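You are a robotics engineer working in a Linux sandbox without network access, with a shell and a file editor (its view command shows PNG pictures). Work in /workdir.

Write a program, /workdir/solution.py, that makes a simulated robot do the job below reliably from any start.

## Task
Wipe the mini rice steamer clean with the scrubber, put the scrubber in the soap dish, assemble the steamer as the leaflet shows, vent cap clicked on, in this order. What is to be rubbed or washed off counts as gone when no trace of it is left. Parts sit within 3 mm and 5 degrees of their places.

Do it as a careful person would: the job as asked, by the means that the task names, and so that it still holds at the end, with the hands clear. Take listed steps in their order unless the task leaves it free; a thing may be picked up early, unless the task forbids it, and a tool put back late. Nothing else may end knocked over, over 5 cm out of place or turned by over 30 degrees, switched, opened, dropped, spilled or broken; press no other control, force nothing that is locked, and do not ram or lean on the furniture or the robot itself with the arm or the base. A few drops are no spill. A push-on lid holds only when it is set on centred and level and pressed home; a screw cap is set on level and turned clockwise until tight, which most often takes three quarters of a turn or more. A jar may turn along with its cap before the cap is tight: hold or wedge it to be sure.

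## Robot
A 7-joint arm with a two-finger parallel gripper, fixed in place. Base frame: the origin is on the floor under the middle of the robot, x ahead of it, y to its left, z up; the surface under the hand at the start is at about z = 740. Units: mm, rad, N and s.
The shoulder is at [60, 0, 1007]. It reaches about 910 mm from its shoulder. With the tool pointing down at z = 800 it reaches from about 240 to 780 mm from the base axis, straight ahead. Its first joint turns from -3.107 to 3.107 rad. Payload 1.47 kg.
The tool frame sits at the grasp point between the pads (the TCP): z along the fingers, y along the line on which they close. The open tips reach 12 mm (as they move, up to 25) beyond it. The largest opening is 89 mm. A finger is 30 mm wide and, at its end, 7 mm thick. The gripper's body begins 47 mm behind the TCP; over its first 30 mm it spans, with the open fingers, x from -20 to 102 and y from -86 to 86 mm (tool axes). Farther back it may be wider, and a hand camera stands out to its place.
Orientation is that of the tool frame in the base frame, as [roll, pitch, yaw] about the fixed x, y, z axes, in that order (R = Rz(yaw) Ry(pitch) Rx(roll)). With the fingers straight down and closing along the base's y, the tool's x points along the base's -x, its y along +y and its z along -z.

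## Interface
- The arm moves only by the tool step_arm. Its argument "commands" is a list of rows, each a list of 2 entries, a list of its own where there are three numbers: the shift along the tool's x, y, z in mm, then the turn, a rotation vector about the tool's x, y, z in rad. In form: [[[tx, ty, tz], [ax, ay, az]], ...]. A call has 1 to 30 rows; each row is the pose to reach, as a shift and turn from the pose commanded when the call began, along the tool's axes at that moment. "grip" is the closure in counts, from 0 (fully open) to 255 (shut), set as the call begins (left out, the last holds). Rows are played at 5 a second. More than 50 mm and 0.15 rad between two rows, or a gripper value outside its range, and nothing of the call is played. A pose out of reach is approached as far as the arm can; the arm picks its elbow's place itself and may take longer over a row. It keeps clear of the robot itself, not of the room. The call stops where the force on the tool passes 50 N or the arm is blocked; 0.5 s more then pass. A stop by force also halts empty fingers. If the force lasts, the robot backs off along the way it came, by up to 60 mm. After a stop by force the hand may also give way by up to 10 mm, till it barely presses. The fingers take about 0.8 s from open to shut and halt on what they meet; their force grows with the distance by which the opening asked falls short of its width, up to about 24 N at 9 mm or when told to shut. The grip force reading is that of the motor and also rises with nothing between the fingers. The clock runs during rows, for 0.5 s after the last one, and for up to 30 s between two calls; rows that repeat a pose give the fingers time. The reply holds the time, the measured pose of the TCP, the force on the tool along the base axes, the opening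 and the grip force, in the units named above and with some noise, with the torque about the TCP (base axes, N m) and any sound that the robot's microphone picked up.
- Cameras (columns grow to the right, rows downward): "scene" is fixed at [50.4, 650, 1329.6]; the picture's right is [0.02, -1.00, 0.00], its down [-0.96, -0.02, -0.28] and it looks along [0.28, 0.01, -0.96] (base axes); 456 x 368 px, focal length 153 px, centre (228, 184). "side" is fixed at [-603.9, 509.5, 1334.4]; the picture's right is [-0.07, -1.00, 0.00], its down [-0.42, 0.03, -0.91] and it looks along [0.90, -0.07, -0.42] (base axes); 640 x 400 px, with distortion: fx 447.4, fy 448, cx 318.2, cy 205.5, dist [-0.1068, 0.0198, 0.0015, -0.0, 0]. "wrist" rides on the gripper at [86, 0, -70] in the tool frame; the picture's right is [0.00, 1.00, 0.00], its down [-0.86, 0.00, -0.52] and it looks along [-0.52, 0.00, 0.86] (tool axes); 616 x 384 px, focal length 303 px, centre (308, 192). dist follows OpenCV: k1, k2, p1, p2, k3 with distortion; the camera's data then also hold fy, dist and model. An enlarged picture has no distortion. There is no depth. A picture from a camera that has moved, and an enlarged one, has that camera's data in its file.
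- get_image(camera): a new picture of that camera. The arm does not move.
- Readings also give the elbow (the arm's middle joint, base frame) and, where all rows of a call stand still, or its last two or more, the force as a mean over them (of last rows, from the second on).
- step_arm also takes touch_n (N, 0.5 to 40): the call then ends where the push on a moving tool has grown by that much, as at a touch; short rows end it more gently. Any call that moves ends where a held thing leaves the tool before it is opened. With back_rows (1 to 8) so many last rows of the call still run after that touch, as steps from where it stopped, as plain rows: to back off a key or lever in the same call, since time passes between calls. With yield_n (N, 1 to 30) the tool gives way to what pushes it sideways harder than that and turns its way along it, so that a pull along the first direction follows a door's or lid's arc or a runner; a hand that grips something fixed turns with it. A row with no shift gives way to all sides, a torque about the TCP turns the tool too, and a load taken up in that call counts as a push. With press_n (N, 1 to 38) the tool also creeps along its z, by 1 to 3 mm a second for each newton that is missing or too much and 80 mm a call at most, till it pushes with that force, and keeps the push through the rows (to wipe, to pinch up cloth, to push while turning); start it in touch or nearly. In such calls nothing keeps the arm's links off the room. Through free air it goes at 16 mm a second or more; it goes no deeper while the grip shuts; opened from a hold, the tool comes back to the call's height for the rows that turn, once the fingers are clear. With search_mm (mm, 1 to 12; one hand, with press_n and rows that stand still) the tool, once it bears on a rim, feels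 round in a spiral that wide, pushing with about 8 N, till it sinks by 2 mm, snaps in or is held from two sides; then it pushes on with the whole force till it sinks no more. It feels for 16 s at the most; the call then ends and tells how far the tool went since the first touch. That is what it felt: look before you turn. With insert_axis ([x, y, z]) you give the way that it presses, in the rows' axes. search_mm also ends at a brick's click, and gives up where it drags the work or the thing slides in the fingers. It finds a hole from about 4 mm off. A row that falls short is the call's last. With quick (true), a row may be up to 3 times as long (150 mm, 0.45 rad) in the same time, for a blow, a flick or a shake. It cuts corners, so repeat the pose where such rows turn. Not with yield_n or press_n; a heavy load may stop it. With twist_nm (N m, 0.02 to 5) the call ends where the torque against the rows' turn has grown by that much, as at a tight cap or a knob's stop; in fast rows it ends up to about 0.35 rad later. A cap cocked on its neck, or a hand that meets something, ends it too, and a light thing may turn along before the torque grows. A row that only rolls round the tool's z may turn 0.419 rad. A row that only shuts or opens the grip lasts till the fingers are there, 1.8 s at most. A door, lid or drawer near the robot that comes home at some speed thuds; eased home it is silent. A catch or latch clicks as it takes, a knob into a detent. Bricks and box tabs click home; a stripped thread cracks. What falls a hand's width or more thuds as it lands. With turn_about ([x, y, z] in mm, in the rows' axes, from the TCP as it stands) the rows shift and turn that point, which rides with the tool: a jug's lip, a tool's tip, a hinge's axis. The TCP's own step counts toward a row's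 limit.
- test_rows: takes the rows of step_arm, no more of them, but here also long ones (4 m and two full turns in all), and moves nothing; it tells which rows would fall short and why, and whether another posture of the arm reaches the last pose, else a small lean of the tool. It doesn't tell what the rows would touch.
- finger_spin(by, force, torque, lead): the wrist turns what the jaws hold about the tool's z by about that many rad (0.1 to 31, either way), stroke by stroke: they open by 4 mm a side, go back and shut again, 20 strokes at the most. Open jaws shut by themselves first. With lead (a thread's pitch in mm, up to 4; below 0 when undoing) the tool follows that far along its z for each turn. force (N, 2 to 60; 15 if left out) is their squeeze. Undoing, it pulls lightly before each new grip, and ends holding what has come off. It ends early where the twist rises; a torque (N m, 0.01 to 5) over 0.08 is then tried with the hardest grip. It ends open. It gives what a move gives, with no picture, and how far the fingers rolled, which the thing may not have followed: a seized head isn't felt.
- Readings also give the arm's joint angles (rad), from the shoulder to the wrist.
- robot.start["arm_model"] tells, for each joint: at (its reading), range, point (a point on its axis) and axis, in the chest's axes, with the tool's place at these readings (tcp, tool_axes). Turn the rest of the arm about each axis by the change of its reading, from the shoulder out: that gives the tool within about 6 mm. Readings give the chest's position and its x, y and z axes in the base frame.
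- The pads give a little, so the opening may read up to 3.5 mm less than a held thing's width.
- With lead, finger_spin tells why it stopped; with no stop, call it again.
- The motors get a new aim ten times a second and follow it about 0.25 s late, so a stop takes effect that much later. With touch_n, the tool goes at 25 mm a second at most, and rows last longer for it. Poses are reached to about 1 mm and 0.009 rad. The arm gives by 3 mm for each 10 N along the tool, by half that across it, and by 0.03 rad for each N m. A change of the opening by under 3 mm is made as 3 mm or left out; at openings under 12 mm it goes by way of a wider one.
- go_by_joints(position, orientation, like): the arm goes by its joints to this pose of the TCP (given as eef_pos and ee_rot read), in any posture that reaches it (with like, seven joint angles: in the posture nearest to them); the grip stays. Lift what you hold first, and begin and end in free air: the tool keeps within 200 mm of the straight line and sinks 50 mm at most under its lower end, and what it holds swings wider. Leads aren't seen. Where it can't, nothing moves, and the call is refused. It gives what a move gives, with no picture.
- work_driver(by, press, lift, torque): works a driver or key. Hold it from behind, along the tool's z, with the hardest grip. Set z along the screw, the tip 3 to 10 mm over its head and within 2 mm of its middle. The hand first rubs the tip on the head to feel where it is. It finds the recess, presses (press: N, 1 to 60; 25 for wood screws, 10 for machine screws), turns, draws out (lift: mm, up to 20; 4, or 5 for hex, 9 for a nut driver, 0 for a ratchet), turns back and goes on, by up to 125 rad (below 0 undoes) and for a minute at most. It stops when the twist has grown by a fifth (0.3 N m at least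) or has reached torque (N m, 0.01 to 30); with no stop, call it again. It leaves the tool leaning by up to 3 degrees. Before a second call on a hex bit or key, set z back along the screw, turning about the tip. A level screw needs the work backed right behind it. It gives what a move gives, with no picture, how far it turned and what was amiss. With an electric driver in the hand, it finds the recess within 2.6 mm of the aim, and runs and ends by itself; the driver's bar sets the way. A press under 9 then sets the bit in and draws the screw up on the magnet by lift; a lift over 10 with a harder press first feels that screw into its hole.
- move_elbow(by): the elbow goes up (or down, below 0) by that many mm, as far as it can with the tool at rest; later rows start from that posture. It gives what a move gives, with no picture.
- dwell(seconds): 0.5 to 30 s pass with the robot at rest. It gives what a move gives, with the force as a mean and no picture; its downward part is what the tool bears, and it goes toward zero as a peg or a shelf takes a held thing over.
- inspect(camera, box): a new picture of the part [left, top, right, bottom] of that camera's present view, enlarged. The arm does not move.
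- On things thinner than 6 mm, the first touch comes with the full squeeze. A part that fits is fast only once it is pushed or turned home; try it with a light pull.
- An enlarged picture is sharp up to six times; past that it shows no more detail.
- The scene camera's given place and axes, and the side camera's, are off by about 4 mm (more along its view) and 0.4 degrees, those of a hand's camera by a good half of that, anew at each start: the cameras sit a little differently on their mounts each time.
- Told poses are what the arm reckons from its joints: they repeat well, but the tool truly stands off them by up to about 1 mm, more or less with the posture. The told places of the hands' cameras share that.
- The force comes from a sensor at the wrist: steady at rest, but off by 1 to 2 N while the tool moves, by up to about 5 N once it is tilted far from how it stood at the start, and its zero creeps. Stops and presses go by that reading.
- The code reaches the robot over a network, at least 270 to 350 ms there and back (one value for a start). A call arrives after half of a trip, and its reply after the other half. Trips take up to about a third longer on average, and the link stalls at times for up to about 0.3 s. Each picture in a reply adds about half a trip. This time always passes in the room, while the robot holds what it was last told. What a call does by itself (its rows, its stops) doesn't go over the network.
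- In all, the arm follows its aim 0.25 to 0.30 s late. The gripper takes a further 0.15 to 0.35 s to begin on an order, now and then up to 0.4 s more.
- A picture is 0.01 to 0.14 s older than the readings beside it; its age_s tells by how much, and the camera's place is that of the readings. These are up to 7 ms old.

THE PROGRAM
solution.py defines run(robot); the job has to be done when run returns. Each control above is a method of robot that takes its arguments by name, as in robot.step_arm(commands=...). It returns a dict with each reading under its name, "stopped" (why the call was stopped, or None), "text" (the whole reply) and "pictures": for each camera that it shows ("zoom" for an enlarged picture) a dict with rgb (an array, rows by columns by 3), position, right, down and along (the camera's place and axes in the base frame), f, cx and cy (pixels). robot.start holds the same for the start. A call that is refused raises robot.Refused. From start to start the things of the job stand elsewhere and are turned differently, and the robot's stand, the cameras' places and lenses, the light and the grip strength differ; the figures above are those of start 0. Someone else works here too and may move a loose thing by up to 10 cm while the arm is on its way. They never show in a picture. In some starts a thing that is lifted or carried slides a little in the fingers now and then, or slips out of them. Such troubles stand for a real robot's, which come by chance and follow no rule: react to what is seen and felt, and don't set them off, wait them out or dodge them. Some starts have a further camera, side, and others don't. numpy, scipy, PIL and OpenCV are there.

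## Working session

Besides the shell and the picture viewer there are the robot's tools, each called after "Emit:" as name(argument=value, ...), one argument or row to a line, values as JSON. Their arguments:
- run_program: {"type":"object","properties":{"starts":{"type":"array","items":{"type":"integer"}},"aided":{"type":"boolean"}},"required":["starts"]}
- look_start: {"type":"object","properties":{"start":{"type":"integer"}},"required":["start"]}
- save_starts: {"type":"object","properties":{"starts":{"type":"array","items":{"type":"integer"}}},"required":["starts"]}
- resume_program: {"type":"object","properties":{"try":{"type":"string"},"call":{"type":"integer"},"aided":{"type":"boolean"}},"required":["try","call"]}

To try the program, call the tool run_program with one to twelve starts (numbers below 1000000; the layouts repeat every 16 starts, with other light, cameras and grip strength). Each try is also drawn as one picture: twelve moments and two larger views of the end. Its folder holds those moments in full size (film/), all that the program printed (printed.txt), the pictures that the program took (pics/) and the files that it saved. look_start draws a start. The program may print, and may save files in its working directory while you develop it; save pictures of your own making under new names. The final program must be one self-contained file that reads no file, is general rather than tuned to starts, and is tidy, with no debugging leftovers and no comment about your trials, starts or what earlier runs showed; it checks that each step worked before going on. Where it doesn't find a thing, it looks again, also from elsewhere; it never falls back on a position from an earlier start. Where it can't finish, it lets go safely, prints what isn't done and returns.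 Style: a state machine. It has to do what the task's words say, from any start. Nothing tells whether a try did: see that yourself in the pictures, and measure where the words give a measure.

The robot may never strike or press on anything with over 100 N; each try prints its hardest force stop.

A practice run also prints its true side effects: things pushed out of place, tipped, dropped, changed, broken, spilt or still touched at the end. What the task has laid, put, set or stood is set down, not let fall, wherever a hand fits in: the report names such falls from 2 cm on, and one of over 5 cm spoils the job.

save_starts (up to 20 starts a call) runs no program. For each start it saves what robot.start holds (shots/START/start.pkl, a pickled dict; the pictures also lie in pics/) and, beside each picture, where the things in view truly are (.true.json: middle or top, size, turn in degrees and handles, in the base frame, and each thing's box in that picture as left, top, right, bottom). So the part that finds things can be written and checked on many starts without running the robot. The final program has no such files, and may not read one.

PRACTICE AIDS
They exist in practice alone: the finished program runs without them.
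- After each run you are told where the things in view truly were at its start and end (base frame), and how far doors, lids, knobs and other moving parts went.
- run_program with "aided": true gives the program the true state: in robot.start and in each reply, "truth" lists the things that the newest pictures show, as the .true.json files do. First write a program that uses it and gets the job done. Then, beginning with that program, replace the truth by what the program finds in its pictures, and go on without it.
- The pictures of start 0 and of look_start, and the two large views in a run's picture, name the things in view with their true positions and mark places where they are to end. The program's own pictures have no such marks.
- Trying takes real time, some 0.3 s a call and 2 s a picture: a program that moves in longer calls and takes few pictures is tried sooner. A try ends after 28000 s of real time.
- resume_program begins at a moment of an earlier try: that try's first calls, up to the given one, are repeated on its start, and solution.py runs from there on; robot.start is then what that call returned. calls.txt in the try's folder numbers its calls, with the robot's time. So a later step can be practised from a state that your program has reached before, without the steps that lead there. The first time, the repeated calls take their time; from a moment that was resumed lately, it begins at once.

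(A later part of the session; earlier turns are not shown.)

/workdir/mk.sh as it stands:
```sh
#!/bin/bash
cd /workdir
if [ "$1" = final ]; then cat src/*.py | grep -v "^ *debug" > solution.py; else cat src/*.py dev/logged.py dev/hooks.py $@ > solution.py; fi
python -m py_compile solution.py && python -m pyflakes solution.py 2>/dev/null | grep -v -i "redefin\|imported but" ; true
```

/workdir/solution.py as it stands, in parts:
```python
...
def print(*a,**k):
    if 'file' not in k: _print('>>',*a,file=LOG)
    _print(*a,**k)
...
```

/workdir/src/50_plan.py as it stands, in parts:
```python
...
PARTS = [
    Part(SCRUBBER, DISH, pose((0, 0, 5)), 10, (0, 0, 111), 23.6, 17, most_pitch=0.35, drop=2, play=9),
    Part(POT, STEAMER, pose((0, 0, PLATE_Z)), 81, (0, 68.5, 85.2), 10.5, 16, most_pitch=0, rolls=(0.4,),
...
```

```bash
cd /workdir && for d in runs/038_*; do echo "$d: $(grep '## scrubber' $d/log.txt | cut -c1-50 | tr '\n' ' ')"; done; for s in 69 75 79 80; do echo "--- $s"; grep -B4 -A3 "no longer where" runs/038_start$s/log.txt | grep -E "FIT|!!" | cut -c1-190; grep -A14 "no longer where" runs/038_start$s/log.txt | grep -E "FIT" | cut -c1-190; done
```

```text
runs/038_start69: ## scrubber short by -2.4 ## scrubber away 1.0,-1.1 [-0.6  0.9  3.9] [ 0.1 - 
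runs/038_start70: ## scrubber short by -2.3 ## scrubber away 0.6,-1.1 [-0.4 -0.5  3.9] [ 0.1 - 
runs/038_start71: ## scrubber short by -1.9 ## scrubber away 1.6,-0.6 [ 1.5 -0.7  4.4] [0.1 0. 
runs/038_start72: ## scrubber short by -2.0 ## scrubber away 1.5,-0.5 [-0.1  1.6  4.5] [ 0.  - 
runs/038_start73: ## scrubber short by -1.5 ## scrubber away 0.4,-0.4 [0.1 0.4 4.6] [ 0.1 -0.  
runs/038_start74: ## scrubber short by -1.6 ## scrubber away 0.9,-0.5 [0.7 0.4 4.5] [-0.1 -0.  
runs/038_start75: ## scrubber short by -1.3 ## scrubber away 0.5,-0.4 [0.4 0.6 4.6] [0.1 0.1 0 
runs/038_start76: ## scrubber short by -1.2 ## scrubber away 0.6,-0.5 [-0.3 -0.4  4.5] [0.  0. 
runs/038_start77: ## scrubber short by -2.2 ## scrubber away 1.2,-0.9 [-1.2  0.5  4.1] [0.1 0. 
runs/038_start78: ## scrubber short by 1.0 ## scrubber away 1.3,-0.4 [0.3 1.5 4.6] [ 0.3  0.1 
runs/038_start79: ## scrubber short by -1.9 ## scrubber away 1.1,-0.9 [-1.2  0.1  4.1] [0.1 0. 
runs/038_start80: ## scrubber short by 1.2 ## scrubber away 0.9,-0.6 [0.7 0.8 4.4] [ 0.1 -0.1 
--- 69
FIT 024_pick_pot 0.10 n184 [307.7 152.4 786.3] y0.0 t0.0 d [ 0.8  2.5 -1.6] [0. 0. 0.] T [305.0, 189.0, 787.0] y90.0 t0 z[744.0, 831.0]
FIT 025_fit_tipped_pot 0.32 n151 [304.1 169.6 800.6] y1.0 t16.5 d [ 1.2  3.7 -0.2] [-0.   0.6 -0. ] T [305.0, 189.0, 787.0] y90.0 t0 z[744.0, 831.0]
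!! Trouble('the pot is no longer where it was')
FIT 088_pick_holder 0.51 n297 [258.2 275.9 770.7] y-14.2 t0.0 d [ 1.4 -0.4  0.5] [ 0.   0.  -0.1] T [260.0, 285.0, 771.0] y-14.0 t0 z[744.0, 799.0]
FIT 089_fit_tipped_holder 1.00 n300 [260.3 285.2 771.5] y-14.2 t0.1 d [-0.5 -1.   0.9] [-0.1 -0.1 -0.1] T [260.0, 285.0, 771.0] y-14.0 t0 z[744.0, 799.0]
!! Trouble('the paddle holder is no longer where it was')
--- 75
FIT 024_pick_pot 0.11 n183 [ 77.2 509.5 787.8] y0.0 t0.0 d [-0.3  1.1  0. ] [0. 0. 0.] T [69.0, 538.0, 787.0] y134.0 t0 z[744.0, 831.0]
FIT 025_fit_tipped_pot 0.32 n170 [ 74.4 524.5 795.9] y0.1 t11.9 d [-1.1  6.2 -4.6] [ 0.3 -4.1 -0. ] T [69.0, 538.0, 787.0] y134.0 t0 z[744.0, 831.0]
!! Trouble('the pot is no longer where it was')
--- 79
FIT 024_pick_pot 0.10 n182 [184.  405.9 785.8] y0.0 t0.0 d [ 0.4  2.5 -0.9] [0. 0. 0.] T [174.0, 432.0, 787.0] y135.0 t0 z[744.0, 831.0]
FIT 025_fit_tipped_pot 0.43 n151 [167.9 424.3 795. ] y-0.1 t6.4 d [-5.8  5.  -4.8] [ 1.6 -9.8 -0.4] T [174.0, 432.0, 787.0] y135.0 t0 z[744.0, 831.0]
!! Trouble('the pot is no longer where it was')
--- 80
FIT 042_pick_ring 0.16 n118 [619.  318.5 755. ] y0.0 t0.0 d [ 0.1 -1.7  2.3] [0. 0. 0.] T [621.0, 296.0, 752.0] y-47.0 t0 z[744.0, 760.0]
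FIT 043_fit_tipped_ring 1.00 n85 [620.9 296.1 752.2] y0.0 t0.3 d [  6.  -10.1  -9.7] [-6.1 -3.8 -0. ] T [621.0, 296.0, 752.0] y-47.0 t0 z[744.0, 760.0]
!! Trouble('the sealing ring is no longer where it was')
```

```bash
cd /workdir && sed -i 's/Part(SCRUBBER, DISH, pose((0, 0, 5)), 10,/Part(SCRUBBER, DISH, pose((0, 0, 4)), 10,/' src/50_plan.py && grep -n "Part(SCRUBBER" src/50_plan.py && grep -h "^##" runs/038_*/log.txt | grep away | awk '{n=$2; if ($3!="away") n=n" "$3; for(i=1;i<=NF;i++) if($i=="away") print n, $(i+1)}' | awk -F'[ ,]' '{n=$1; if (NF==4) n=$1"_"$2; a=$(NF-1); z=$NF; if (z<0) z=-z; if (a>ma[n]) ma[n]=a; if (z>mz[n]) mz[n]=z; c[n]++} END {for (n in c) print n, c[n], "max aside", ma[n], "max dz", mz[n]}'; grep -h "PLATE" runs/038_start7[0-3]/log.txt; grep -B12 -A25 "held thing left" runs/038_start69/log.txt | cut -c1-170 | head -60
```

```text
37:    Part(SCRUBBER, DISH, pose((0, 0, 4)), 10, (0, 0, 111), 23.6, 17, most_pitch=0.35, drop=2, play=9),
scrubber 12 max aside 1.6 max dz 1.1
basket 12 max aside 1.5 max dz 1.1
lid 12 max aside 1.0 max dz 0.8
pot 12 max aside 2.3 max dz 0.8
drip_cup 12 max aside 0.8 max dz 0.6
paddle 15 max aside 3.5 max dz 0.7
valve 12 max aside 1.2 max dz 0.9
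paddle_holder 12 max aside 1.2 max dz 1
sealing_ring 12 max aside 1.2 max dz 1.0
PLATE 11 max 0.397 bright 158 [725, 623, 543, 485, 349]
PLATE 14 max 0.009 bright 182 [0, 0, 0, 0, 0]
PLATE 17 max 0.012 bright 161 [0, 0, 0, 0, 0]
PLATE 11 max 0.391 bright 125 [729, 640, 565, 487, 351]
PLATE 14 max 0.010 bright 137 [0, 0, 0, 0, 0]
PLATE 17 max 0.009 bright 137 [0, 0, 0, 0, 0]
PLATE 16 max 0.390 bright 132 [749, 649, 569, 508, 353]
PLATE 19 max 0.009 bright 129 [0, 0, 0, 0, 0]
PLATE 22 max 0.010 bright 141 [0, 0, 0, 0, 0]
PLATE 11 max 0.383 bright 140 [743, 645, 567, 493, 339]
PLATE 14 max 0.009 bright 138 [0, 0, 0, 0, 0]
PLATE 17 max 0.010 bright 126 [0, 0, 0, 0, 0]
  437 893s dwell {'seconds': 0.5} [520.5, -504.5, 794.3] F [0.6, 0.2, -0.1] M [-0.03, 0.11, 0.0] gap 37.2 gf 0.0   
  438 inspect {'camera': 'wrist', 'box': [237, 43, 368, 358]}
FIT 100_pick_paddle 0.98 n81 [ 504.7 -503.5  750.9] y-3.4 t90.0 d [-0.3 -0.4 -0.7] [ 0. -0. -0.] T [505.0, -503.0, 750.0] y36.0 t90 z[744.0, 757.0]
FIT 101_pick_paddle 0.90 n177 [ 504.5 -503.3  750.8] y-3.3 t90.0 d [-0.1  0.2 -0.1] [0.  0.  0.1] T [505.0, -503.0, 750.0] y36.0 t90 z[744.0, 757.0]
  439 895s step_arm {'commands': 1} [520.1, -503.7, 793.6] F [1.0, 0.3, 0.2] M [-0.04, 0.17, 0.01] gap 37.2 gf 0.1   
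  440 896s dwell {'seconds': 0.5} [520.2, -503.6, 793.4] F [0.9, 0.2, 0.1] M [-0.03, 0.15, 0.0] gap 37.2 gf 0.1   
  441 898s step_arm {'commands': 6, 'touch_n': 5} [519.2, -504.3, 771.5] F [1.0, 0.3, 0.0] M [-0.05, 0.16, 0.01] gap 37.2 gf 0.1   
  442 900s step_arm {'commands': 4, 'grip': 255} [519.3, -504.5, 771.7] F [0.9, 0.2, -0.1] M [-0.04, 0.15, 0.01] gap 17.6 gf 28.1   
  443 902s step_arm {'commands': 4} [519.3, -504.6, 801.6] F [0.8, 0.1, 0.0] M [-0.01, 0.13, 0.01] gap 17.6 gf 27.5   
  444 904s dwell {'seconds': 0.5} [519.3, -504.6, 801.5] F [0.8, 0.2, -0.2] M [-0.03, 0.13, 0.01] gap 17.6 gf 28.2   
  445 get_image {'camera': 'wrist'}
FIT 102_measure_held_paddle 1.00 n41 [ 504.8 -503.7  781. ] y-9.0 t89.5 d [ 0.3  0.3 -0.4] [-0.   0.5  0.7] T [505.0, -504.0, 781.0] y-63.0 t90 z[774.0, 787.0]
  446 907s step_arm {'commands': 12} [518.9, -505.8, 925.6] F [0.5, 0.8, 0.0] M [-0.12, 0.09, 0.01] gap 0.0 gf 19.8 q [-0.82  0.85 -0.02  0.91  0.02  1.38 -0.78] STOP sto
!! Trouble('stopped in row 7: the held thing left the tool; the commanded pose is now the measured one')
>> pick (paddle): stopped in row 7: the held thing left the tool; the commanded pose is now the measured one
== recover paddle call 446
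  447 908s dwell {'seconds': 0.5} [519.0, -505.8, 925.9] F [0.8, 0.2, 0.1] M [-0.03, 0.14, 0.0] gap 0.0 gf 20.0   
  448 910s step_arm {'commands': 4, 'grip': 170} [519.0, -505.8, 925.9] F [0.9, 0.1, 0.0] M [-0.02, 0.15, 0.0] gap 30.0 gf 0.1   
  449 913s step_arm {'commands': 6} [476.4, -458.7, 995.0] F [0.7, 0.0, 0.3] M [0.01, 0.13, 0.0] gap 30.0 gf 0.0   
== choose paddle call 449
== search paddle call 449
  450 915s step_arm {'commands': 4, 'grip': 0} [476.4, -458.4, 994.5] F [0.8, 0.2, 0.0] M [-0.03, 0.13, 0.01] gap 88.4 gf 0.0   
  451 919s step_arm {'commands': 16} [407.2, -472.3, 1055.0] F [0.9, 1.0, -0.1] M [-0.13, 0.13, -0.1] gap 88.4 gf 0.0   
  452 920s dwell {'seconds': 0.5} [407.3, -472.4, 1055.0] F [1.1, 0.7, -0.2] M [-0.11, 0.14, -0.1] gap 88.4 gf 0.1   
  453 get_image {'camera': 'wrist'}
== choose paddle call 453
== pick paddle call 453
  454 939s step_arm {'commands': 4, 'grip': 147} [407.3, -472.4, 1055.0] F [0.9, 0.6, -0.2] M [-0.09, 0.12, -0.08] gap 37.6 gf 0.0   
  455 946s step_arm {'commands': 30} [489.5, -441.6, 1003.1] F [1.1, 0.2, 0.3] M [-0.03, 0.17, 0.01] gap 37.6 gf 0.2   
  456 948s step_arm {'commands': 4} [500.0, -436.2, 996.5] F [0.7, 0.0, -0.1] M [-0.01, 0.1, 0.01] gap 37.6 gf 0.1   
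  457 951s step_arm {'commands': 10} [573.8, -508.0, 878.7] F [0.6, 0.2, 0.3] M [-0.03, 0.09, 0.0] gap 37.6 gf 0.0   
  458 952s dwell {'seconds': 0.5} [573.5, -508.1, 878.5] F [0.9, 0.0, -0.3] M [0.0, 0.13, 0.01] gap 37.6 gf 0.0   
  459 inspect {'camera': 'wrist', 'box': [208, 0, 398, 225]}
FIT 103_pick_paddle 0.83 n69 [ 560.5 -508.2  755.4] y-3.5 t90.0 d [ 0.7 -0.5 -0.6] [ 0. -0. -0.] T [562.0, -508.0, 755.0] y-4.0 t84 z[740.0, 769.0]
  460 955s step_arm {'commands': 3} [573.6, -509.4, 800.0] F [0.6, 0.2, -0.5] M [-0.03, 0.08, 0.0] gap 37.6 gf 0.1   
  461 956s dwell {'seconds': 0.5} [573.7, -509.4, 800.8] F [0.9, 0.1, -0.2] M [-0.01, 0.13, 0.0] gap 37.6 gf 0.0   
  462 inspect {'camera': 'wrist', 'box': [180, 0, 428, 305]}
FIT 104_pick_paddle 0.59 n74 [ 560.5 -508.4  754.7] y-2.9 t90.0 d [-0.  -0.2 -0.7] [0.  0.  0.6] T [562.0, -508.0, 755.0] y-4.0 t84 z[740.0, 769.0]
FIT 105_pick_paddle 0.71 n143 [ 560.5 -508.2  755. ] y-3.4 t90.0 d [-0.   0.2  0.2] [ 0.  -0.  -0.5] T [562.0, -508.0, 755.0] y-4.0 t84 z[740.0, 769.0]
  463 958s step_arm {'commands': 1} [573.7, -509.3, 799.8] F [0.9, 0.1, -0.4] M [-0.01, 0.14, 0.0] gap 37.6 gf 0.0   
```

View /workdir/runs/038_start72/film.png

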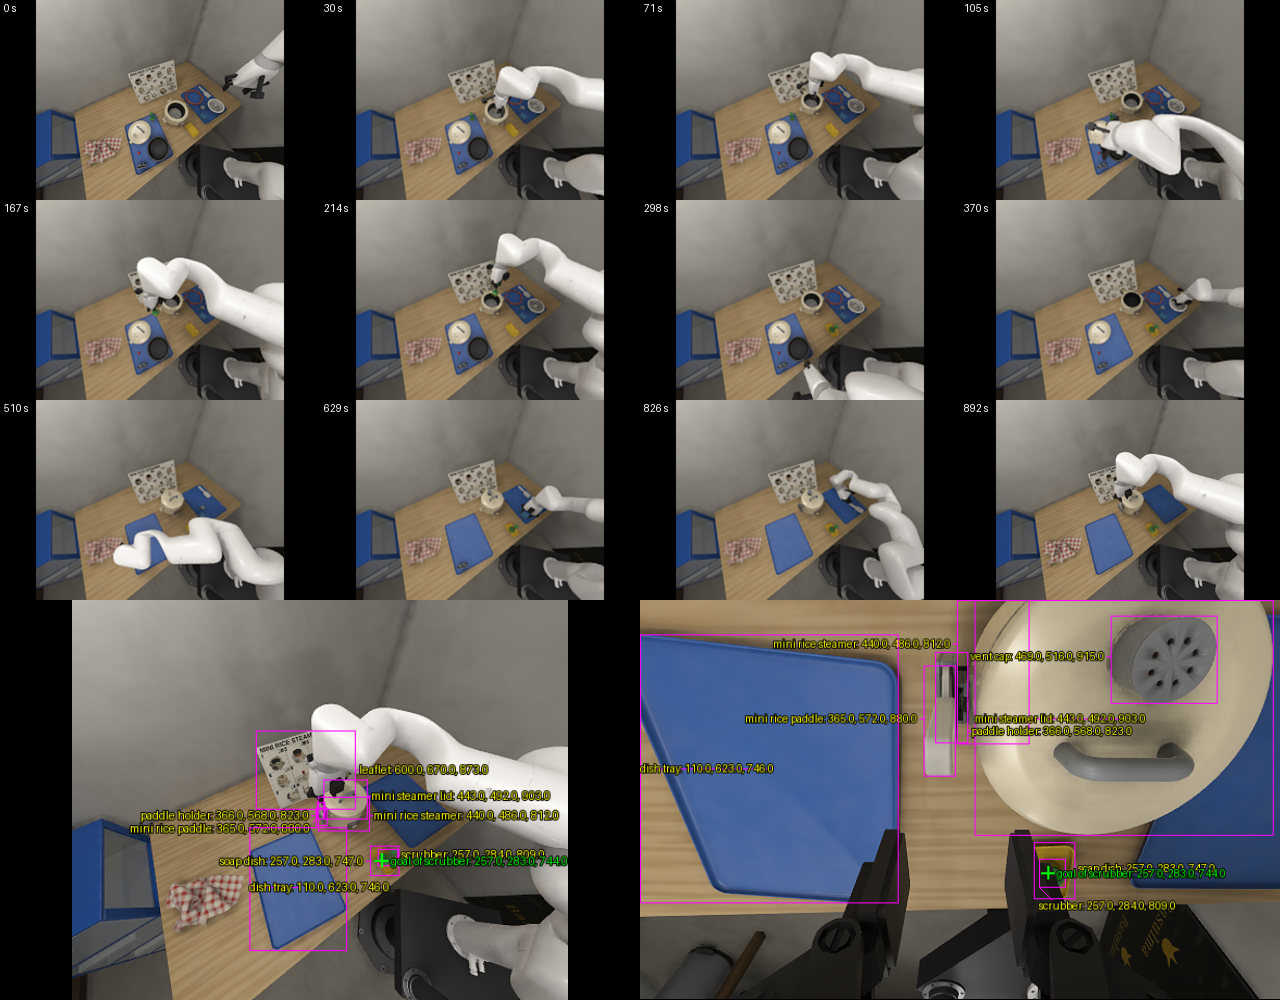

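```bash
cd /workdir && ./mk.sh final; awk 'length>110 {print FILENAME": "FNR": "length}' solution.py; grep -n -i -E "debug|truth|open\(|pickle|start [0-9]|tried|earlier" solution.py; python -m pyflakes solution.py 2>&1 | head; python - <<'EOF'
import ast,re
s=open('/workdir/solution.py').read()
t=ast.parse(s)
names=[n.name for n in ast.walk(t) if isinstance(n,(ast.FunctionDef,ast.ClassDef))]
for n in set(names):
    if len(re.findall(r'\b'+n+r'\b',s))<2: print('unused',n)
for n in t.body:
    if isinstance(n,ast.Assign):
        for x in ast.walk(n.targets[0]):
            if isinstance(x,ast.Name) and len(re.findall(r'\b'+x.id+r'\b',s))<2: print('unused',x.id)
for a in set(re.findall(r'self\.(\w+)',s)):
    if len(re.findall(r'\b'+a+r'\b',s))<2: print('attr',a)
EOF
md5sum solution.py; cp solution.py dev/final_a.py
```

```text
1232:# What is tried, one after another, for a part that does not go into its place
python3.13: No module named pyflakes
955aabd9102daaa49e9e9a4f7ea48031  solution.py
```

Emit:
run_program(
  starts=[81,82,83,84,85,86,87,88,89,90,91,92],
)

```text
start 81: the program ran to its end; ended at 802 s after 432 calls; force stops 0; side effects: none; picture: runs/039_start81/film.png
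truly, at the start (base frame, mm): scrubber middle [550.0, 252.0, 809.0], turned 85.0 degrees; mini rice steamer middle [470.0, 65.0, 812.0], turned -90.0 degrees; wand dish top [277.0, 95.0, 744.0], turned 52.0 degrees; mini steamer pot middle [322.0, 321.0, 787.0], turned 85.0 degrees; steam basket middle [330.0, -294.0, 761.0], turned 90.0 degrees; sealing ring middle [511.0, -199.0, 752.0], turned 90.0 degrees; mini steamer lid middle [500.0, 401.0, 776.0], turned 23.0 degrees; steam valve middle [368.0, 457.0, 754.0], turned 85.0 degrees; drip cup middle [286.0, -38.0, 764.0], turned -147.0 degrees; paddle holder middle [289.0, 461.0, 771.0], turned -20.0 degrees; mini rice paddle middle [511.0, -339.0, 750.0], turned 39.0 degrees; vent cap middle [372.0, -174.0, 757.0], turned 90.0 degrees; soap dish middle [277.0, 95.0, 747.0], turned 52.0 degrees
truly, at the end (base frame, mm): scrubber middle [277.0, 95.0, 809.0], turned 124.0 degrees; mini rice steamer middle [470.0, 65.0, 812.0], turned -90.0 degrees; wand dish top [277.0, 95.0, 744.0], turned 52.0 degrees; mini steamer pot middle [469.0, 68.0, 829.0], turned -19.0 degrees; steam basket middle [470.0, 69.0, 858.0], turned 150.0 degrees; sealing ring middle [470.0, 67.0, 870.0], turned 121.0 degrees; mini steamer lid middle [476.0, 67.0, 903.0], turned -90.0 degrees; steam valve middle [511.0, 67.0, 911.0], turned 60.0 degrees; drip cup middle [469.0, -41.0, 824.0], turned -90.0 degrees; paddle holder middle [470.0, 175.0, 823.0], turned -91.0 degrees; mini rice paddle middle [469.0, 179.0, 880.0], turned -90.0 degrees; vent cap middle [511.0, 67.0, 915.0], turned 136.0 degrees; dish tray middle [421.0, 367.0, 746.0], turned -95.0 degrees; soap dish middle [277.0, 95.0, 747.0], turned 52.0 degrees; leaflet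 middle [773.0, 1.0, 873.0], turned -83.0 degrees
place (vent cap): it does not go into its place
The steamer is clean and assembled.

start 82: the program ran to its end; ended at 793 s after 418 calls; force stops 0; side effects: none; picture: runs/039_start82/film.png
truly, at the start (base frame, mm): scrubber middle [598.0, 208.0, 809.0], turned 90.0 degrees; mini rice steamer middle [522.0, 12.0, 812.0], turned -97.0 degrees; wand dish top [335.0, 10.0, 744.0], turned -90.0 degrees; mini steamer pot middle [365.0, 255.0, 787.0], turned 90.0 degrees; steam basket middle [374.0, -355.0, 761.0], turned 90.0 degrees; sealing ring middle [555.0, -260.0, 752.0], turned 90.0 degrees; mini steamer lid middle [535.0, 351.0, 776.0], turned 28.0 degrees; steam valve middle [398.0, 395.0, 754.0], turned 90.0 degrees; drip cup middle [328.0, -125.0, 764.0], turned 18.0 degrees; paddle holder middle [319.0, 392.0, 771.0], turned -15.0 degrees; mini rice paddle middle [554.0, -400.0, 750.0], turned 39.0 degrees; vent cap middle [417.0, -235.0, 757.0], turned 90.0 degrees
truly, at the end (base frame, mm): scrubber middle [335.0, 10.0, 809.0], turned -44.0 degrees; mini rice steamer middle [522.0, 12.0, 812.0], turned -97.0 degrees; wand dish top [335.0, 10.0, 744.0], turned -90.0 degrees; mini steamer pot middle [521.0, 16.0, 829.0], turned -6.0 degrees; steam basket middle [522.0, 16.0, 858.0], turned 143.0 degrees; sealing ring middle [522.0, 15.0, 870.0], turned 128.0 degrees; mini steamer lid middle [529.0, 14.0, 903.0], turned -97.0 degrees; steam valve middle [563.0, 9.0, 911.0], turned 53.0 degrees; drip cup middle [509.0, -92.0, 824.0], turned -97.0 degrees; paddle holder middle [534.0, 121.0, 823.0], turned -96.0 degrees; mini rice paddle middle [534.0, 126.0, 880.0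], turned -96.0 degrees; vent cap middle [564.0, 10.0, 916.0], turned 128.0 degrees; dish tray middle [460.0, 310.0, 746.0], turned -90.0 degrees; leaflet middle [838.0, 123.0, 873.0], turned -75.0 degrees; soap dish middle [335.0, 10.0, 747.0], turned -90.0 degrees
The steamer is clean and assembled.

start 83: the program ran to its end; ended at 846 s after 427 calls; force stops 0; side effects: none; picture: runs/039_start83/film.png
truly, at the start (base frame, mm): scrubber middle [369.0, 650.0, 809.0], turned 137.0 degrees; mini rice steamer middle [424.0, 438.0, 812.0], turned -45.0 degrees; wand dish top [304.0, 305.0, 744.0], turned 162.0 degrees; mini steamer pot middle [176.0, 511.0, 787.0], turned 137.0 degrees; steam basket middle [580.0, 64.0, 761.0], turned 133.0 degrees; sealing ring middle [649.0, 257.0, 752.0], turned 133.0 degrees; mini steamer lid middle [221.0, 701.0, 776.0], turned 75.0 degrees; steam valve middle [96.0, 630.0, 754.0], turned 137.0 degrees; drip cup middle [400.0, 228.0, 764.0], turned -140.0 degrees; paddle holder middle [45.0, 570.0, 771.0], turned 32.0 degrees; mini rice paddle middle [743.0, 153.0, 750.0], turned 81.0 degrees; vent cap middle [481.0, 131.0, 757.0], turned -14.0 degrees
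truly, at the end (base frame, mm): scrubber middle [305.0, 305.0, 809.0], turned -150.0 degrees; mini rice steamer middle [424.0, 438.0, 812.0], turned -45.0 degrees; wand dish top [305.0, 305.0, 744.0], turned 162.0 degrees; mini steamer pot middle [420.0, 441.0, 829.0], turned 62.0 degrees; steam basket middle [421.0, 442.0, 858.0], turned 178.0 degrees; sealing ring middle [421.0, 440.0, 870.0], turned 162.0 degrees; mini steamer lid middle [426.0, 444.0, 903.0], turned -45.0 degrees; steam valve middle [452.0, 469.0, 911.0], turned 89.0 degrees; drip cup middle [497.0, 364.0, 824.0], turned 135.0 degrees; paddle holder middle [346.0, 516.0, 823.0], turned -45.0 degrees; mini rice paddle middle [343.0, 520.0, 880.0], turned -45.0 degrees; vent cap middle [451.0, 469.0, 915.0], turned 31.0 degrees; dish tray middle [200.0, 618.0, 746.0], turned -43.0 degrees; soap dish middle [305.0, 305.0, 747.0], turned 162.0 degrees; leaflet middle [677.0, 740.0, 873.0], turned -43.0 degrees
The steamer is clean and assembled.

start 84: the program ran to its end; ended at 843 s after 444 calls; force stops 0; side effects: none; picture: runs/039_start84/film.png
truly, at the start (base frame, mm): scrubber middle [338.0, 627.0, 809.0], turned 131.0 degrees; mini rice steamer middle [419.0, 446.0, 812.0], turned -46.0 degrees; wand dish top [342.0, 274.0, 744.0], turned 156.0 degrees; mini steamer pot middle [131.0, 510.0, 787.0], turned 131.0 degrees; steam basket middle [571.0, 83.0, 761.0], turned 135.0 degrees; sealing ring middle [631.0, 278.0, 752.0], turned 135.0 degrees; mini steamer lid middle [196.0, 694.0, 776.0], turned 69.0 degrees; steam valve middle [64.0, 638.0, 754.0], turned 131.0 degrees; drip cup middle [448.0, 158.0, 768.0], turned 35.0 degrees; paddle holder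 middle [7.0, 583.0, 771.0], turned 26.0 degrees; mini rice paddle middle [730.0, 179.0, 750.0], turned 83.0 degrees; vent cap middle [516.0, 198.0, 757.0], turned 135.0 degrees
truly, at the end (base frame, mm): scrubber middle [341.0, 274.0, 809.0], turned 33.0 degrees; mini rice steamer middle [419.0, 446.0, 812.0], turned -46.0 degrees; wand dish top [342.0, 274.0, 744.0], turned 156.0 degrees; mini steamer pot middle [418.0, 446.0, 829.0], turned 39.0 degrees; steam basket middle [418.0, 446.0, 858.0], turned 163.0 degrees; sealing ring middle [417.0, 448.0, 870.0], turned 164.0 degrees; mini steamer lid middle [422.0, 451.0, 903.0], turned -46.0 degrees; steam valve middle [447.0, 476.0, 911.0], turned 97.0 degrees; drip cup middle [491.0, 369.0, 824.0], turned -46.0 degrees; paddle holder middle [343.0, 525.0, 823.0], turned -45.0 degrees; mini rice paddle middle [340.0, 527.0, 880.0], turned -45.0 degrees; vent cap middle [447.0, 476.0, 915.0], turned 164.0 degrees; dish tray middle [167.0, 614.0, 746.0], turned -49.0 degrees; soap dish middle [342.0, 274.0, 747.0], turned 156.0 degrees
The steamer is clean and assembled.

start 85: the program ran to its end; ended at 835 s after 430 calls; force stops 0; side effects: none; picture: runs/039_start85/film.png
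truly, at the start (base frame, mm): scrubber middle [541.0, 105.0, 809.0], turned 91.0 degrees; mini rice steamer middle [451.0, -85.0, 812.0], turned -92.0 degrees; wand dish top [276.0, -47.0, 744.0], turned -76.0 degrees; mini steamer pot middle [307.0, 149.0, 787.0], turned 91.0 degrees; steam basket middle [327.0, -447.0, 761.0], turned 87.0 degrees; sealing ring middle [513.0, -363.0, 752.0], turned 87.0 degrees; mini steamer lid middle [476.0, 248.0, 776.0], turned 29.0 degrees; steam valve middle [338.0, 290.0, 754.0], turned 91.0 degrees; drip cup middle [296.0, -197.0, 764.0], turned 99.0 degrees; paddle holder middle [260.0, 285.0, 771.0], turned -14.0 degrees; mini rice paddle middle [505.0, -503.0, 750.0], turned 36.0 degrees; vent cap middle [350.0, -333.0, 757.0], turned -126.0 degrees
truly, at the end (base frame, mm): scrubber middle [276.0, -48.0, 809.0], turned -61.0 degrees; mini rice steamer middle [451.0, -85.0, 812.0], turned -92.0 degrees; wand dish top [276.0, -47.0, 744.0], turned -76.0 degrees; mini steamer pot middle [451.0, -82.0, 829.0], turned 13.0 degrees; steam basket middle [451.0, -81.0, 858.0], turned 130.0 degrees; sealing ring middle [450.0, -83.0, 870.0], turned 114.0 degrees; mini steamer lid middle [458.0, -83.0, 903.0], turned -92.0 degrees; steam valve middle [494.0, -85.0, 911.0], turned 28.0 degrees; drip cup middle [447.0, -190.0, 824.0], turned 88.0 degrees; paddle holder middle [454.0, 25.0, 823.0], turned -92.0 degrees; mini rice paddle middle [455.0, 30.0, 880.0], turned -92.0 degrees; vent cap middle [493.0, -84.0, 915.0], turned -99.0 degrees; dish tray middle [401.0, 206.0, 746.0], turned -89.0 degrees; soap dish middle [276.0, -47.0, 747.0], turned -76.0 degrees; leaflet middle [774.0, -76.0, 873.0], turned -91.0 degrees
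pick (vent cap): the vent cap is no longer where it was
place (vent cap): it does not go into its place
The steamer is clean and assembled.

start 86: the program ran to its end; ended at 849 s after 442 calls; force stops 0; side effects: none; picture: runs/039_start86/film.png
truly, at the start (base frame, mm): scrubber middle [546.0, 150.0, 809.0], turned 88.0 degrees; mini rice steamer middle [472.0, -35.0, 812.0], turned -87.0 degrees; wand dish top [280.0, -13.0, 744.0], turned -15.0 degrees; mini steamer pot middle [315.0, 207.0, 787.0], turned 88.0 degrees; steam basket middle [330.0, -398.0, 761.0], turned 85.0 degrees; sealing ring middle [519.0, -319.0, 752.0], turned 85.0 degrees; mini steamer lid middle [489.0, 296.0, 776.0], turned 26.0 degrees; steam valve middle [354.0, 345.0, 754.0], turned 88.0 degrees; drip cup middle [322.0, -233.0, 768.0], turned 52.0 degrees; paddle holder middle [275.0, 345.0, 771.0], turned -17.0 degrees; mini rice paddle middle [507.0, -459.0, 750.0], turned 33.0 degrees; vent cap middle [383.0, -283.0, 757.0], turned 85.0 degrees; dish tray middle [413.0, 258.0, 746.0], turned -92.0 degrees
truly, at the end (base frame, mm): scrubber middle [279.0, -12.0, 809.0], turned 134.0 degrees; mini rice steamer middle [472.0, -35.0, 812.0], turned -87.0 degrees; wand dish top [280.0, -13.0, 744.0], turned -15.0 degrees; mini steamer pot middle [471.0, -31.0, 829.0], turned 1.0 degrees; steam basket middle [473.0, -31.0, 858.0], turned 147.0 degrees; sealing ring middle [471.0, -32.0, 870.0], turned 102.0 degrees; mini steamer lid middle [478.0, -32.0, 903.0], turned -88.0 degrees; steam valve middle [514.0, -31.0, 911.0], turned 59.0 degrees; drip cup middle [476.0, -139.0, 824.0], turned 93.0 degrees; paddle holder middle [466.0, 75.0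, 823.0], turned -87.0 degrees; mini rice paddle middle [466.0, 79.0, 880.0], turned -87.0 degrees; vent cap middle [513.0, -31.0, 915.0], turned 118.0 degrees; dish tray middle [413.0, 258.0, 746.0], turned -92.0 degrees; soap dish middle [280.0, -13.0, 747.0], turned -15.0 degrees; leaflet middle [779.0, -21.0, 873.0], turned -79.0 degrees
The steamer is clean and assembled.

start 87: the program ran to its end; ended at 804 s after 420 calls; force stops 0; side effects: none; picture: runs/039_start87/film.png
truly, at the start (base frame, mm): scrubber middle [637.0, 195.0, 809.0], turned 88.0 degrees; mini rice steamer middle [514.0, 14.0, 812.0], turned -87.0 degrees; wand dish top [347.0, 52.0, 744.0], turned -94.0 degrees; mini steamer pot middle [406.0, 251.0, 787.0], turned 88.0 degrees; steam basket middle [367.0, -349.0, 761.0], turned 90.0 degrees; sealing ring middle [548.0, -254.0, 752.0], turned 90.0 degrees; mini steamer lid middle [579.0, 341.0, 776.0], turned 26.0 degrees; steam valve middle [444.0, 390.0, 754.0], turned 88.0 degrees; drip cup middle [352.0, -121.0, 764.0], turned 137.0 degrees; paddle holder middle [365.0, 389.0, 771.0], turned -17.0 degrees; mini rice paddle middle [548.0, -394.0, 750.0], turned 39.0 degrees; vent cap middle [395.0, -235.0, 757.0], turned 7.0 degrees; soap dish middle [347.0, 52.0, 747.0], turned -94.0 degrees
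truly, at the end (base frame, mm): scrubber middle [348.0, 52.0, 809.0], turned 131.0 degrees; mini rice steamer middle [514.0, 14.0, 812.0], turned -87.0 degrees; wand dish top [347.0, 52.0, 744.0], turned -94.0 degrees; mini steamer pot middle [512.0, 17.0, 829.0], turned 3.0 degrees; steam basket middle [513.0, 18.0, 858.0], turned 139.0 degrees; sealing ring middle [513.0, 16.0, 870.0], turned 124.0 degrees; mini steamer lid middle [520.0, 16.0, 903.0], turned -87.0 degrees; steam valve middle [555.0, 18.0, 911.0], turned 48.0 degrees; drip cup middle [519.0, -92.0, 824.0], turned 93.0 degrees; paddle holder middle [508.0, 124.0, 823.0], turned -88.0 degrees; mini rice paddle middle [507.0, 129.0, 880.0], turned -87.0 degrees; vent cap middle [554.0, 18.0, 915.0], turned 25.0 degrees; dish tray middle [503.0, 303.0, 746.0], turned -92.0 degrees; soap dish middle [347.0, 52.0, 747.0], turned -94.0 degrees; leaflet middle [842.0, -85.0, 873.0], turned -88.0 degrees
The steamer is clean and assembled.

start 88: the program ran to its end; ended at 905 s after 478 calls; force stops 0; side effects: none; picture: runs/039_start88/film.png
truly, at the start (base frame, mm): scrubber middle [282.0, 625.0, 809.0], turned 127.0 degrees; mini rice steamer middle [353.0, 438.0, 812.0], turned -45.0 degrees; wand dish top [257.0, 283.0, 744.0], turned 46.0 degrees; mini steamer pot middle [67.0, 522.0, 787.0], turned 127.0 degrees; steam basket middle [514.0, 82.0, 761.0], turned 133.0 degrees; sealing ring middle [583.0, 275.0, 752.0], turned 133.0 degrees; mini steamer lid middle [145.0, 701.0, 776.0], turned 65.0 degrees; steam valve middle [10.0, 654.0, 754.0], turned 127.0 degrees; drip cup middle [386.0, 198.0, 768.0], turned -33.0 degrees; paddle holder middle [-51.0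, 604.0, 771.0], turned 22.0 degrees; mini rice paddle middle [678.0, 172.0, 750.0], turned 81.0 degrees; vent cap middle [475.0, 198.0, 757.0], turned -49.0 degrees; soap dish middle [257.0, 283.0, 747.0], turned 46.0 degrees; dish tray middle [549.0, 189.0, 746.0], turned -47.0 degrees
truly, at the end (base frame, mm): scrubber middle [256.0, 284.0, 809.0], turned -161.0 degrees; mini rice steamer middle [353.0, 438.0, 812.0], turned -45.0 degrees; wand dish top [257.0, 283.0, 744.0], turned 46.0 degrees; mini steamer pot middle [350.0, 440.0, 829.0], turned 36.0 degrees; steam basket middle [351.0, 440.0, 858.0], turned 178.0 degrees; sealing ring middle [351.0, 440.0, 870.0], turned 162.0 degrees; mini steamer lid middle [356.0, 444.0, 903.0], turned -45.0 degrees; steam valve middle [381.0, 469.0, 911.0], turned 109.0 degrees; drip cup middle [426.0, 365.0, 824.0], turned -45.0 degrees; paddle holder middle [275.0, 516.0, 823.0], turned -45.0 degrees; mini rice paddle middle [272.0, 519.0, 880.0], turned -45.0 degrees; vent cap middle [380.0, 469.0, 915.0], turned -14.0 degrees; dish tray middle [110.0, 623.0, 746.0], turned -53.0 degrees; soap dish middle [257.0, 283.0, 747.0], turned 46.0 degrees; leaflet middle [600.0, 670.0, 873.0], turned -53.0 degrees
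pick (lid): stopped in row 5: the held thing left the tool; the commanded pose is now the measured one
pick (vent cap): the vent cap is not between the fingers
The steamer is clean and assembled.

start 89: the program ran to its end; ended at 794 s after 417 calls; force stops 0; side effects: none; picture: runs/039_start89/film.png
truly, at the start (base frame, mm): scrubber middle [348.0, 634.0, 809.0], turned 133.0 degrees; mini rice steamer middle [411.0, 431.0, 812.0], turned -45.0 degrees; wand dish top [299.0, 317.0, 744.0], turned -43.0 degrees; mini steamer pot middle [145.0, 509.0, 787.0], turned 133.0 degrees; steam basket middle [571.0, 67.0, 761.0], turned 133.0 degrees; sealing ring middle [651.0, 249.0, 752.0], turned 133.0 degrees; mini steamer lid middle [204.0, 695.0, 776.0], turned 71.0 degrees; steam valve middle [74.0, 634.0, 754.0], turned 133.0 degrees; drip cup middle [442.0, 176.0, 768.0], turned 131.0 degrees; paddle holder middle [19.0, 578.0, 771.0], turned 28.0 degrees; mini rice paddle middle [734.0, 158.0, 750.0], turned 81.0 degrees; vent cap middle [521.0, 185.0, 757.0], turned 133.0 degrees; dish tray middle [177.0, 614.0, 746.0], turned -47.0 degrees
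truly, at the end (base frame, mm): scrubber middle [300.0, 317.0, 809.0], turned -165.0 degrees; mini rice steamer middle [411.0, 431.0, 812.0], turned -45.0 degrees; wand dish top [299.0, 317.0, 744.0], turned -43.0 degrees; mini steamer pot middle [407.0, 434.0, 829.0], turned 60.0 degrees; steam basket middle [408.0, 434.0, 858.0], turned 163.0 degrees; sealing ring middle [408.0, 433.0, 870.0], turned 163.0 degrees; mini steamer lid middle [413.0, 437.0, 903.0], turned -44.0 degrees; steam valve middle [438.0, 462.0, 911.0], turned 92.0 degrees; drip cup middle [485.0, 358.0, 824.0], turned 135.0 degrees; paddle holder middle [332.0, 508.0, 823.0], turned -45.0 degrees; mini rice paddle middle [328.0, 511.0, 880.0], turned -45.0 degrees; vent cap middle [437.0, 462.0, 915.0], turned 178.0 degrees; dish tray middle [177.0, 614.0, 746.0], turned -47.0 degrees; soap dish middle [299.0, 317.0, 747.0], turned -43.0 degrees; leaflet middle [720.0, 587.0, 873.0], turned -38.0 degrees
The steamer is clean and assembled.

start 90: the program ran to its end; ended at 892 s after 450 calls; force stops 0; side effects: none; picture: runs/039_start90/film.png
truly, at the start (base frame, mm): scrubber middle [276.0, 641.0, 809.0], turned 135.0 degrees; mini rice steamer middle [339.0, 454.0, 812.0], turned 44.0 degrees; wand dish top [227.0, 297.0, 744.0], turned 121.0 degrees; mini steamer pot middle [78.0, 509.0, 787.0], turned 135.0 degrees; steam basket middle [510.0, 72.0, 761.0], turned 135.0 degrees; sealing ring middle [571.0, 268.0, 752.0], turned 135.0 degrees; mini steamer lid middle [130.0, 697.0, 776.0], turned 73.0 degrees; steam valve middle [2.0, 631.0, 754.0], turned 135.0 degrees; drip cup middle [391.0, 288.0, 764.0], turned 135.0 degrees; paddle holder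 middle [-51.0, 573.0, 771.0], turned 30.0 degrees; mini rice paddle middle [670.0, 169.0, 750.0], turned 84.0 degrees; vent cap middle [456.0, 188.0, 757.0], turned 135.0 degrees
truly, at the end (base frame, mm): scrubber middle [228.0, 297.0, 809.0], turned -164.0 degrees; mini rice steamer middle [339.0, 454.0, 812.0], turned 44.0 degrees; wand dish top [227.0, 297.0, 744.0], turned 121.0 degrees; mini steamer pot middle [337.0, 450.0, 829.0], turned 120.0 degrees; steam basket middle [337.0, 451.0, 858.0], turned 180.0 degrees; sealing ring middle [337.0, 452.0, 870.0], turned 163.0 degrees; mini steamer lid middle [333.0, 457.0, 903.0], turned 44.0 degrees; steam valve middle [310.0, 481.0, 911.0], turned 120.0 degrees; drip cup middle [414.0, 526.0, 824.0], turned -135.0 degrees; paddle holder middle [260.0, 377.0, 823.0], turned 45.0 degrees; mini rice paddle middle [258.0, 373.0, 880.0], turned 45.0 degrees; vent cap middle [309.0, 482.0, 915.0], turned 169.0 degrees; soap dish middle [227.0, 297.0, 747.0], turned 121.0 degrees; dish tray middle [106.0, 615.0, 746.0], turned -45.0 degrees; dish tray middle [540.0, 181.0, 746.0], turned -45.0 degrees
The steamer is clean and assembled.

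start 91: the program ran to its end; ended at 814 s after 436 calls; force stops 0; side effects: none; picture: runs/039_start91/film.png
truly, at the start (base frame, mm): scrubber middle [276.0, 641.0, 809.0], turned 135.0 degrees; mini rice steamer middle [341.0, 451.0, 812.0], turned -43.0 degrees; wand dish top [197.0, 342.0, 744.0], turned 125.0 degrees; mini steamer pot middle [78.0, 509.0, 787.0], turned 135.0 degrees; steam basket middle [508.0, 49.0, 761.0], turned -116.0 degrees; sealing ring middle [566.0, 271.0, 752.0], turned 135.0 degrees; mini steamer lid middle [130.0, 697.0, 776.0], turned 73.0 degrees; steam valve middle [2.0, 631.0, 754.0], turned 135.0 degrees; drip cup middle [298.0, 226.0, 764.0], turned -142.0 degrees; paddle holder middle [-51.0, 573.0, 771.0], turned 30.0 degrees; mini rice paddle middle [666.0, 172.0, 750.0], turned 84.0 degrees; vent cap middle [382.0, 128.0, 757.0], turned 40.0 degrees; dish tray middle [536.0, 183.0, 746.0], turned -45.0 degrees; soap dish middle [197.0, 342.0, 747.0], turned 125.0 degrees
truly, at the end (base frame, mm): scrubber middle [198.0, 342.0, 809.0], turned -175.0 degrees; mini rice steamer middle [341.0, 451.0, 812.0], turned -43.0 degrees; wand dish top [197.0, 342.0, 744.0], turned 125.0 degrees; mini steamer pot middle [338.0, 453.0, 829.0], turned 47.0 degrees; steam basket middle [339.0, 454.0, 858.0], turned -52.0 degrees; sealing ring middle [338.0, 452.0, 870.0], turned 167.0 degrees; mini steamer lid middle [343.0, 457.0, 903.0], turned -43.0 degrees; steam valve middle [367.0, 483.0, 911.0], turned 138.0 degrees; drip cup middle [417.0, 379.0, 824.0], turned 137.0 degrees; paddle holder middle [260.0, 525.0, 823.0], turned -43.0 degrees; mini rice paddle middle [257.0, 528.0, 880.0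], turned -43.0 degrees; vent cap middle [367.0, 482.0, 915.0], turned 87.0 degrees; dish tray middle [106.0, 615.0, 746.0], turned -45.0 degrees; soap dish middle [197.0, 342.0, 747.0], turned 125.0 degrees; leaflet middle [537.0, 712.0, 873.0], turned -42.0 degrees
pick (valve): the valve is not between the fingers
The steamer is clean and assembled.

start 92: the program ran to its end; ended at 908 s after 447 calls; force stops 0; side effects: none; picture: runs/039_start92/film.png
truly, at the start (base frame, mm): scrubber middle [348.0, 628.0, 809.0], turned 134.0 degrees; mini rice steamer middle [431.0, 450.0, 812.0], turned -43.0 degrees; wand dish top [275.0, 352.0, 744.0], turned -41.0 degrees; mini steamer pot middle [149.0, 499.0, 787.0], turned 134.0 degrees; steam basket middle [599.0, 60.0, 761.0], turned 141.0 degrees; sealing ring middle [639.0, 260.0, 752.0], turned 141.0 degrees; mini steamer lid middle [203.0, 687.0, 776.0], turned 72.0 degrees; steam valve middle [74.0, 623.0, 754.0], turned 134.0 degrees; drip cup middle [342.0, 249.0, 764.0], turned -97.0 degrees; paddle holder middle [20.0, 565.0, 771.0], turned 29.0 degrees; mini rice paddle middle [748.0, 173.0, 750.0], turned 90.0 degrees; vent cap middle [533.0, 169.0, 757.0], turned 141.0 degrees
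truly, at the end (base frame, mm): scrubber middle [274.0, 352.0, 809.0], turned -176.0 degrees; mini rice steamer middle [431.0, 450.0, 812.0], turned -43.0 degrees; wand dish top [275.0, 352.0, 744.0], turned -41.0 degrees; mini steamer pot middle [428.0, 452.0, 829.0], turned 48.0 degrees; steam basket middle [429.0, 453.0, 858.0], turned -172.0 degrees; sealing ring middle [429.0, 452.0, 870.0], turned 174.0 degrees; mini steamer lid middle [434.0, 457.0, 903.0], turned -43.0 degrees; steam valve middle [458.0, 483.0, 911.0], turned 107.0 degrees; drip cup middle [508.0, 379.0, 824.0], turned 138.0 degrees; paddle holder middle [350.0, 525.0, 823.0], turned -42.0 degrees; mini rice paddle middle [347.0, 529.0, 880.0], turned -42.0 degrees; vent cap middle [458.0, 482.0, 915.0], turned -171.0 degrees; dish tray middle [178.0, 605.0, 746.0], turned -46.0 degrees; soap dish middle [275.0, 352.0, 747.0], turned -41.0 degrees; leaflet middle [727.0, 624.0, 873.0], turned -62.0 degrees
The steamer is clean and assembled.
```

```bash
cd /workdir && ls runs/039_start81 && ls runs/039_start81/pics | wc -l && ls runs/039_start81/pics | tail -60 | tr '\n' ' ' && head -5 runs/039_start81/calls.txt && cat runs/039_start81/printed.txt && cat dev/mont.py
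```

```text
calls.txt
film
film.png
pics
printed.txt
solution.py
216
335_zoom.json 335_zoom.png 338_zoom.json 338_zoom.png 346_zoom.json 346_zoom.png 351_zoom.json 351_zoom.png 352_zoom.json 352_zoom.png 355_zoom.json 355_zoom.png 356_zoom.json 356_zoom.png 363_zoom.json 363_zoom.png 371_zoom.json 371_zoom.png 374_zoom.json 374_zoom.png 379_zoom.json 379_zoom.png 385_zoom.json 385_zoom.png 386_zoom.json 386_zoom.png 389_zoom.json 389_zoom.png 390_zoom.json 390_zoom.png 395_zoom.json 395_zoom.png 402_zoom.json 402_zoom.png 405_zoom.json 405_zoom.png 412_wrist.json 412_wrist.png 418_wrist.json 418_wrist.png 427_zoom.json 427_zoom.png 430_zoom.json 430_zoom.png 438_zoom.json 438_zoom.png 444_zoom.json 444_zoom.png 445_zoom.json 445_zoom.png 448_zoom.json 448_zoom.png 451_zoom.json 451_zoom.png 452_zoom.json 452_zoom.png 467_zoom.json 467_zoom.png 477_zoom.json 477_zoom.png 1 6.7 s step_arm
2 9.4 s step_arm
3 10.7 s dwell
4 11.0 s get_image
5 16.7 s step_arm
place (vent cap): it does not go into its place
The steamer is clean and assembled.
import sys,cv2,numpy as np,os
# usage: mont.py out cols [rot] files...
out=sys.argv[1]; cols=int(sys.argv[2]); fs=sys.argv[3:]
rot=False; sc=1.0
if fs[0]=='rot': rot=True; fs=fs[1:]
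if fs[0].startswith('s='): sc=float(fs[0][2:]); fs=fs[1:]
ims=[]
for f in fs:
    im=cv2.imread(f)
    if rot: im=im[::-1,::-1].copy()
    if sc!=1: im=cv2.resize(im,None,fx=sc,fy=sc,interpolation=cv2.INTER_AREA if sc<1 else cv2.INTER_CUBIC)
    cv2.putText(im,os.path.basename(f)[:-4],(3,14),0,0.5,(0,255,255),1); ims.append(im)
H=max(i.shape[0] for i in ims); W=max(i.shape[1] for i in ims)
rows=(len(ims)+cols-1)//cols
M=np.zeros((rows*H,cols*W,3),np.uint8)
for k,im in enumerate(ims): M[k//cols*H:k//cols*H+im.shape[0],k%cols*W:k%cols*W+im.shape[1]]=im
cv2.imwrite(out,M)
```

```bash
cd /workdir && ls runs/039_start81/pics | grep png | tr '\n' ' ' | sed 's/.png//g'; echo; sed -n 255,305p runs/039_start81/calls.txt | tr '\n' ';'
```

```text
000_scene 000_side 000_wrist 005_wrist 009_wrist 014_wrist 019_wrist 024_wrist 028_wrist 033_wrist 038_wrist 045_zoom 049_zoom 055_zoom 060_zoom 061_zoom 066_zoom 080_zoom 081_zoom 086_zoom 100_zoom 101_zoom 106_zoom 107_zoom 110_zoom 111_zoom 119_zoom 127_zoom 130_zoom 136_wrist 141_zoom 142_wrist 146_wrist 147_zoom 154_zoom 160_zoom 164_zoom 169_wrist 176_zoom 177_wrist 180_wrist 181_zoom 189_zoom 195_zoom 198_wrist 204_wrist 209_zoom 210_wrist 213_wrist 214_wrist 220_zoom 225_zoom 229_zoom 234_wrist 239_zoom 240_wrist 244_wrist 245_zoom 252_zoom 258_zoom 261_zoom 266_zoom 272_zoom 273_zoom 276_zoom 277_zoom 282_zoom 287_zoom 291_zoom 296_zoom 301_zoom 302_zoom 305_zoom 306_zoom 312_zoom 313_zoom 316_zoom 317_zoom 335_zoom 338_zoom 346_zoom 351_zoom 352_zoom 355_zoom 356_zoom 363_zoom 371_zoom 374_zoom 379_zoom 385_zoom 386_zoom 389_zoom 390_zoom 395_zoom 402_zoom 405_zoom 412_wrist 418_wrist 427_zoom 430_zoom 438_zoom 444_zoom 445_zoom 448_zoom 451_zoom 452_zoom 467_zoom 477_zoom 
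255 475.6 s step_arm;256 477.8 s step_arm;257 479.5 s step_arm;258 480.8 s dwell;259 481.1 s inspect;260 484.2 s step_arm;261 487.2 s step_arm;262 488.5 s step_arm;263 489.8 s dwell;264 490.1 s inspect;265 490.7 s inspect;266 492.2 s step_arm;267 493.5 s dwell;268 493.9 s inspect;269 494.4 s inspect;270 496.9 s step_arm;271 498.2 s dwell;272 499.6 s step_arm;273 501.0 s dwell;274 501.3 s inspect;275 501.8 s inspect;276 503.3 s step_arm;277 504.6 s dwell;278 504.9 s inspect;279 505.6 s inspect;280 508.9 s step_arm;281 510.9 s step_arm;282 512.0 s step_arm;283 514.2 s step_arm;284 515.3 s step_arm;285 516.4 s step_arm;286 517.7 s dwell;287 519.8 s step_arm;288 522.2 s step_arm;289 523.5 s step_arm;290 526.1 s step_arm;291 527.2 s step_arm;292 534.1 s step_arm;293 535.3 s step_arm;294 537.2 s step_arm;295 538.5 s dwell;296 538.8 s inspect;297 540.5 s step_arm;298 541.8 s dwell;299 542.1 s inspect;300 543.4 s step_arm;301 544.7 s dwell;302 547.0 s step_arm;303 549.7 s step_arm;304 551.5 s step_arm;305 552.8 s dwell;
```

```bash
cd /workdir && rm -f v/a.png && P=runs/039_start81/pics && python dev/mont.py v/a.png 4 s=0.55 $P/277_zoom.png $P/282_zoom.png $P/296_zoom.png $P/301_zoom.png $P/302_zoom.png $P/305_zoom.png $P/306_zoom.png $P/312_zoom.png $P/313_zoom.png $P/316_zoom.png $P/317_zoom.png $P/335_zoom.png; grep -h "## vent cap" runs/03[78]*/log.txt | awk '{printf "%s ", $NF}'; echo; grep -B3 -A1 "## vent cap" runs/038_start70/log.txt | cut -c1-220
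```

```text
1.4 1.7 1.2 1.2 1.2 1.2 1.0 1.6 1.1 1.5 1.5 1.3 1.1 1.1 1.2 1.3 1.3 1.3 1.1 1.1 1.1 1.3 1.1 1.2 
  276 532s step_arm {'commands': 1} [513.7, -30.0, 961.5] F [0.7, 0.0, -0.7] M [-0.02, 0.12, 0.0] gap 37.6 gf 27.7   
  277 533s dwell {'seconds': 0.5} [513.7, -30.0, 961.6] F [0.6, -0.1, -0.8] M [-0.01, 0.09, 0.0] gap 37.6 gf 27.9   
  278 536s step_arm {'commands': 12, 'touch_n': 4} [513.2, -30.7, 935.6] F [0.6, -0.1, 0.1] M [-0.01, 0.14, 0.01] gap 37.6 gf 27.5 q [ 0.03 -0.02 -0.1   2.15  0.01  1.    0.14] STOP stopped in row 12: the force on the to
## vent cap short by 1.1
  279 538s step_arm {'commands': 4, 'grip': 112} [513.2, -30.7, 935.6] F [0.7, -0.2, -0.3] M [0.0, 0.12, 0.01] gap 49.9 gf 0.2   
```

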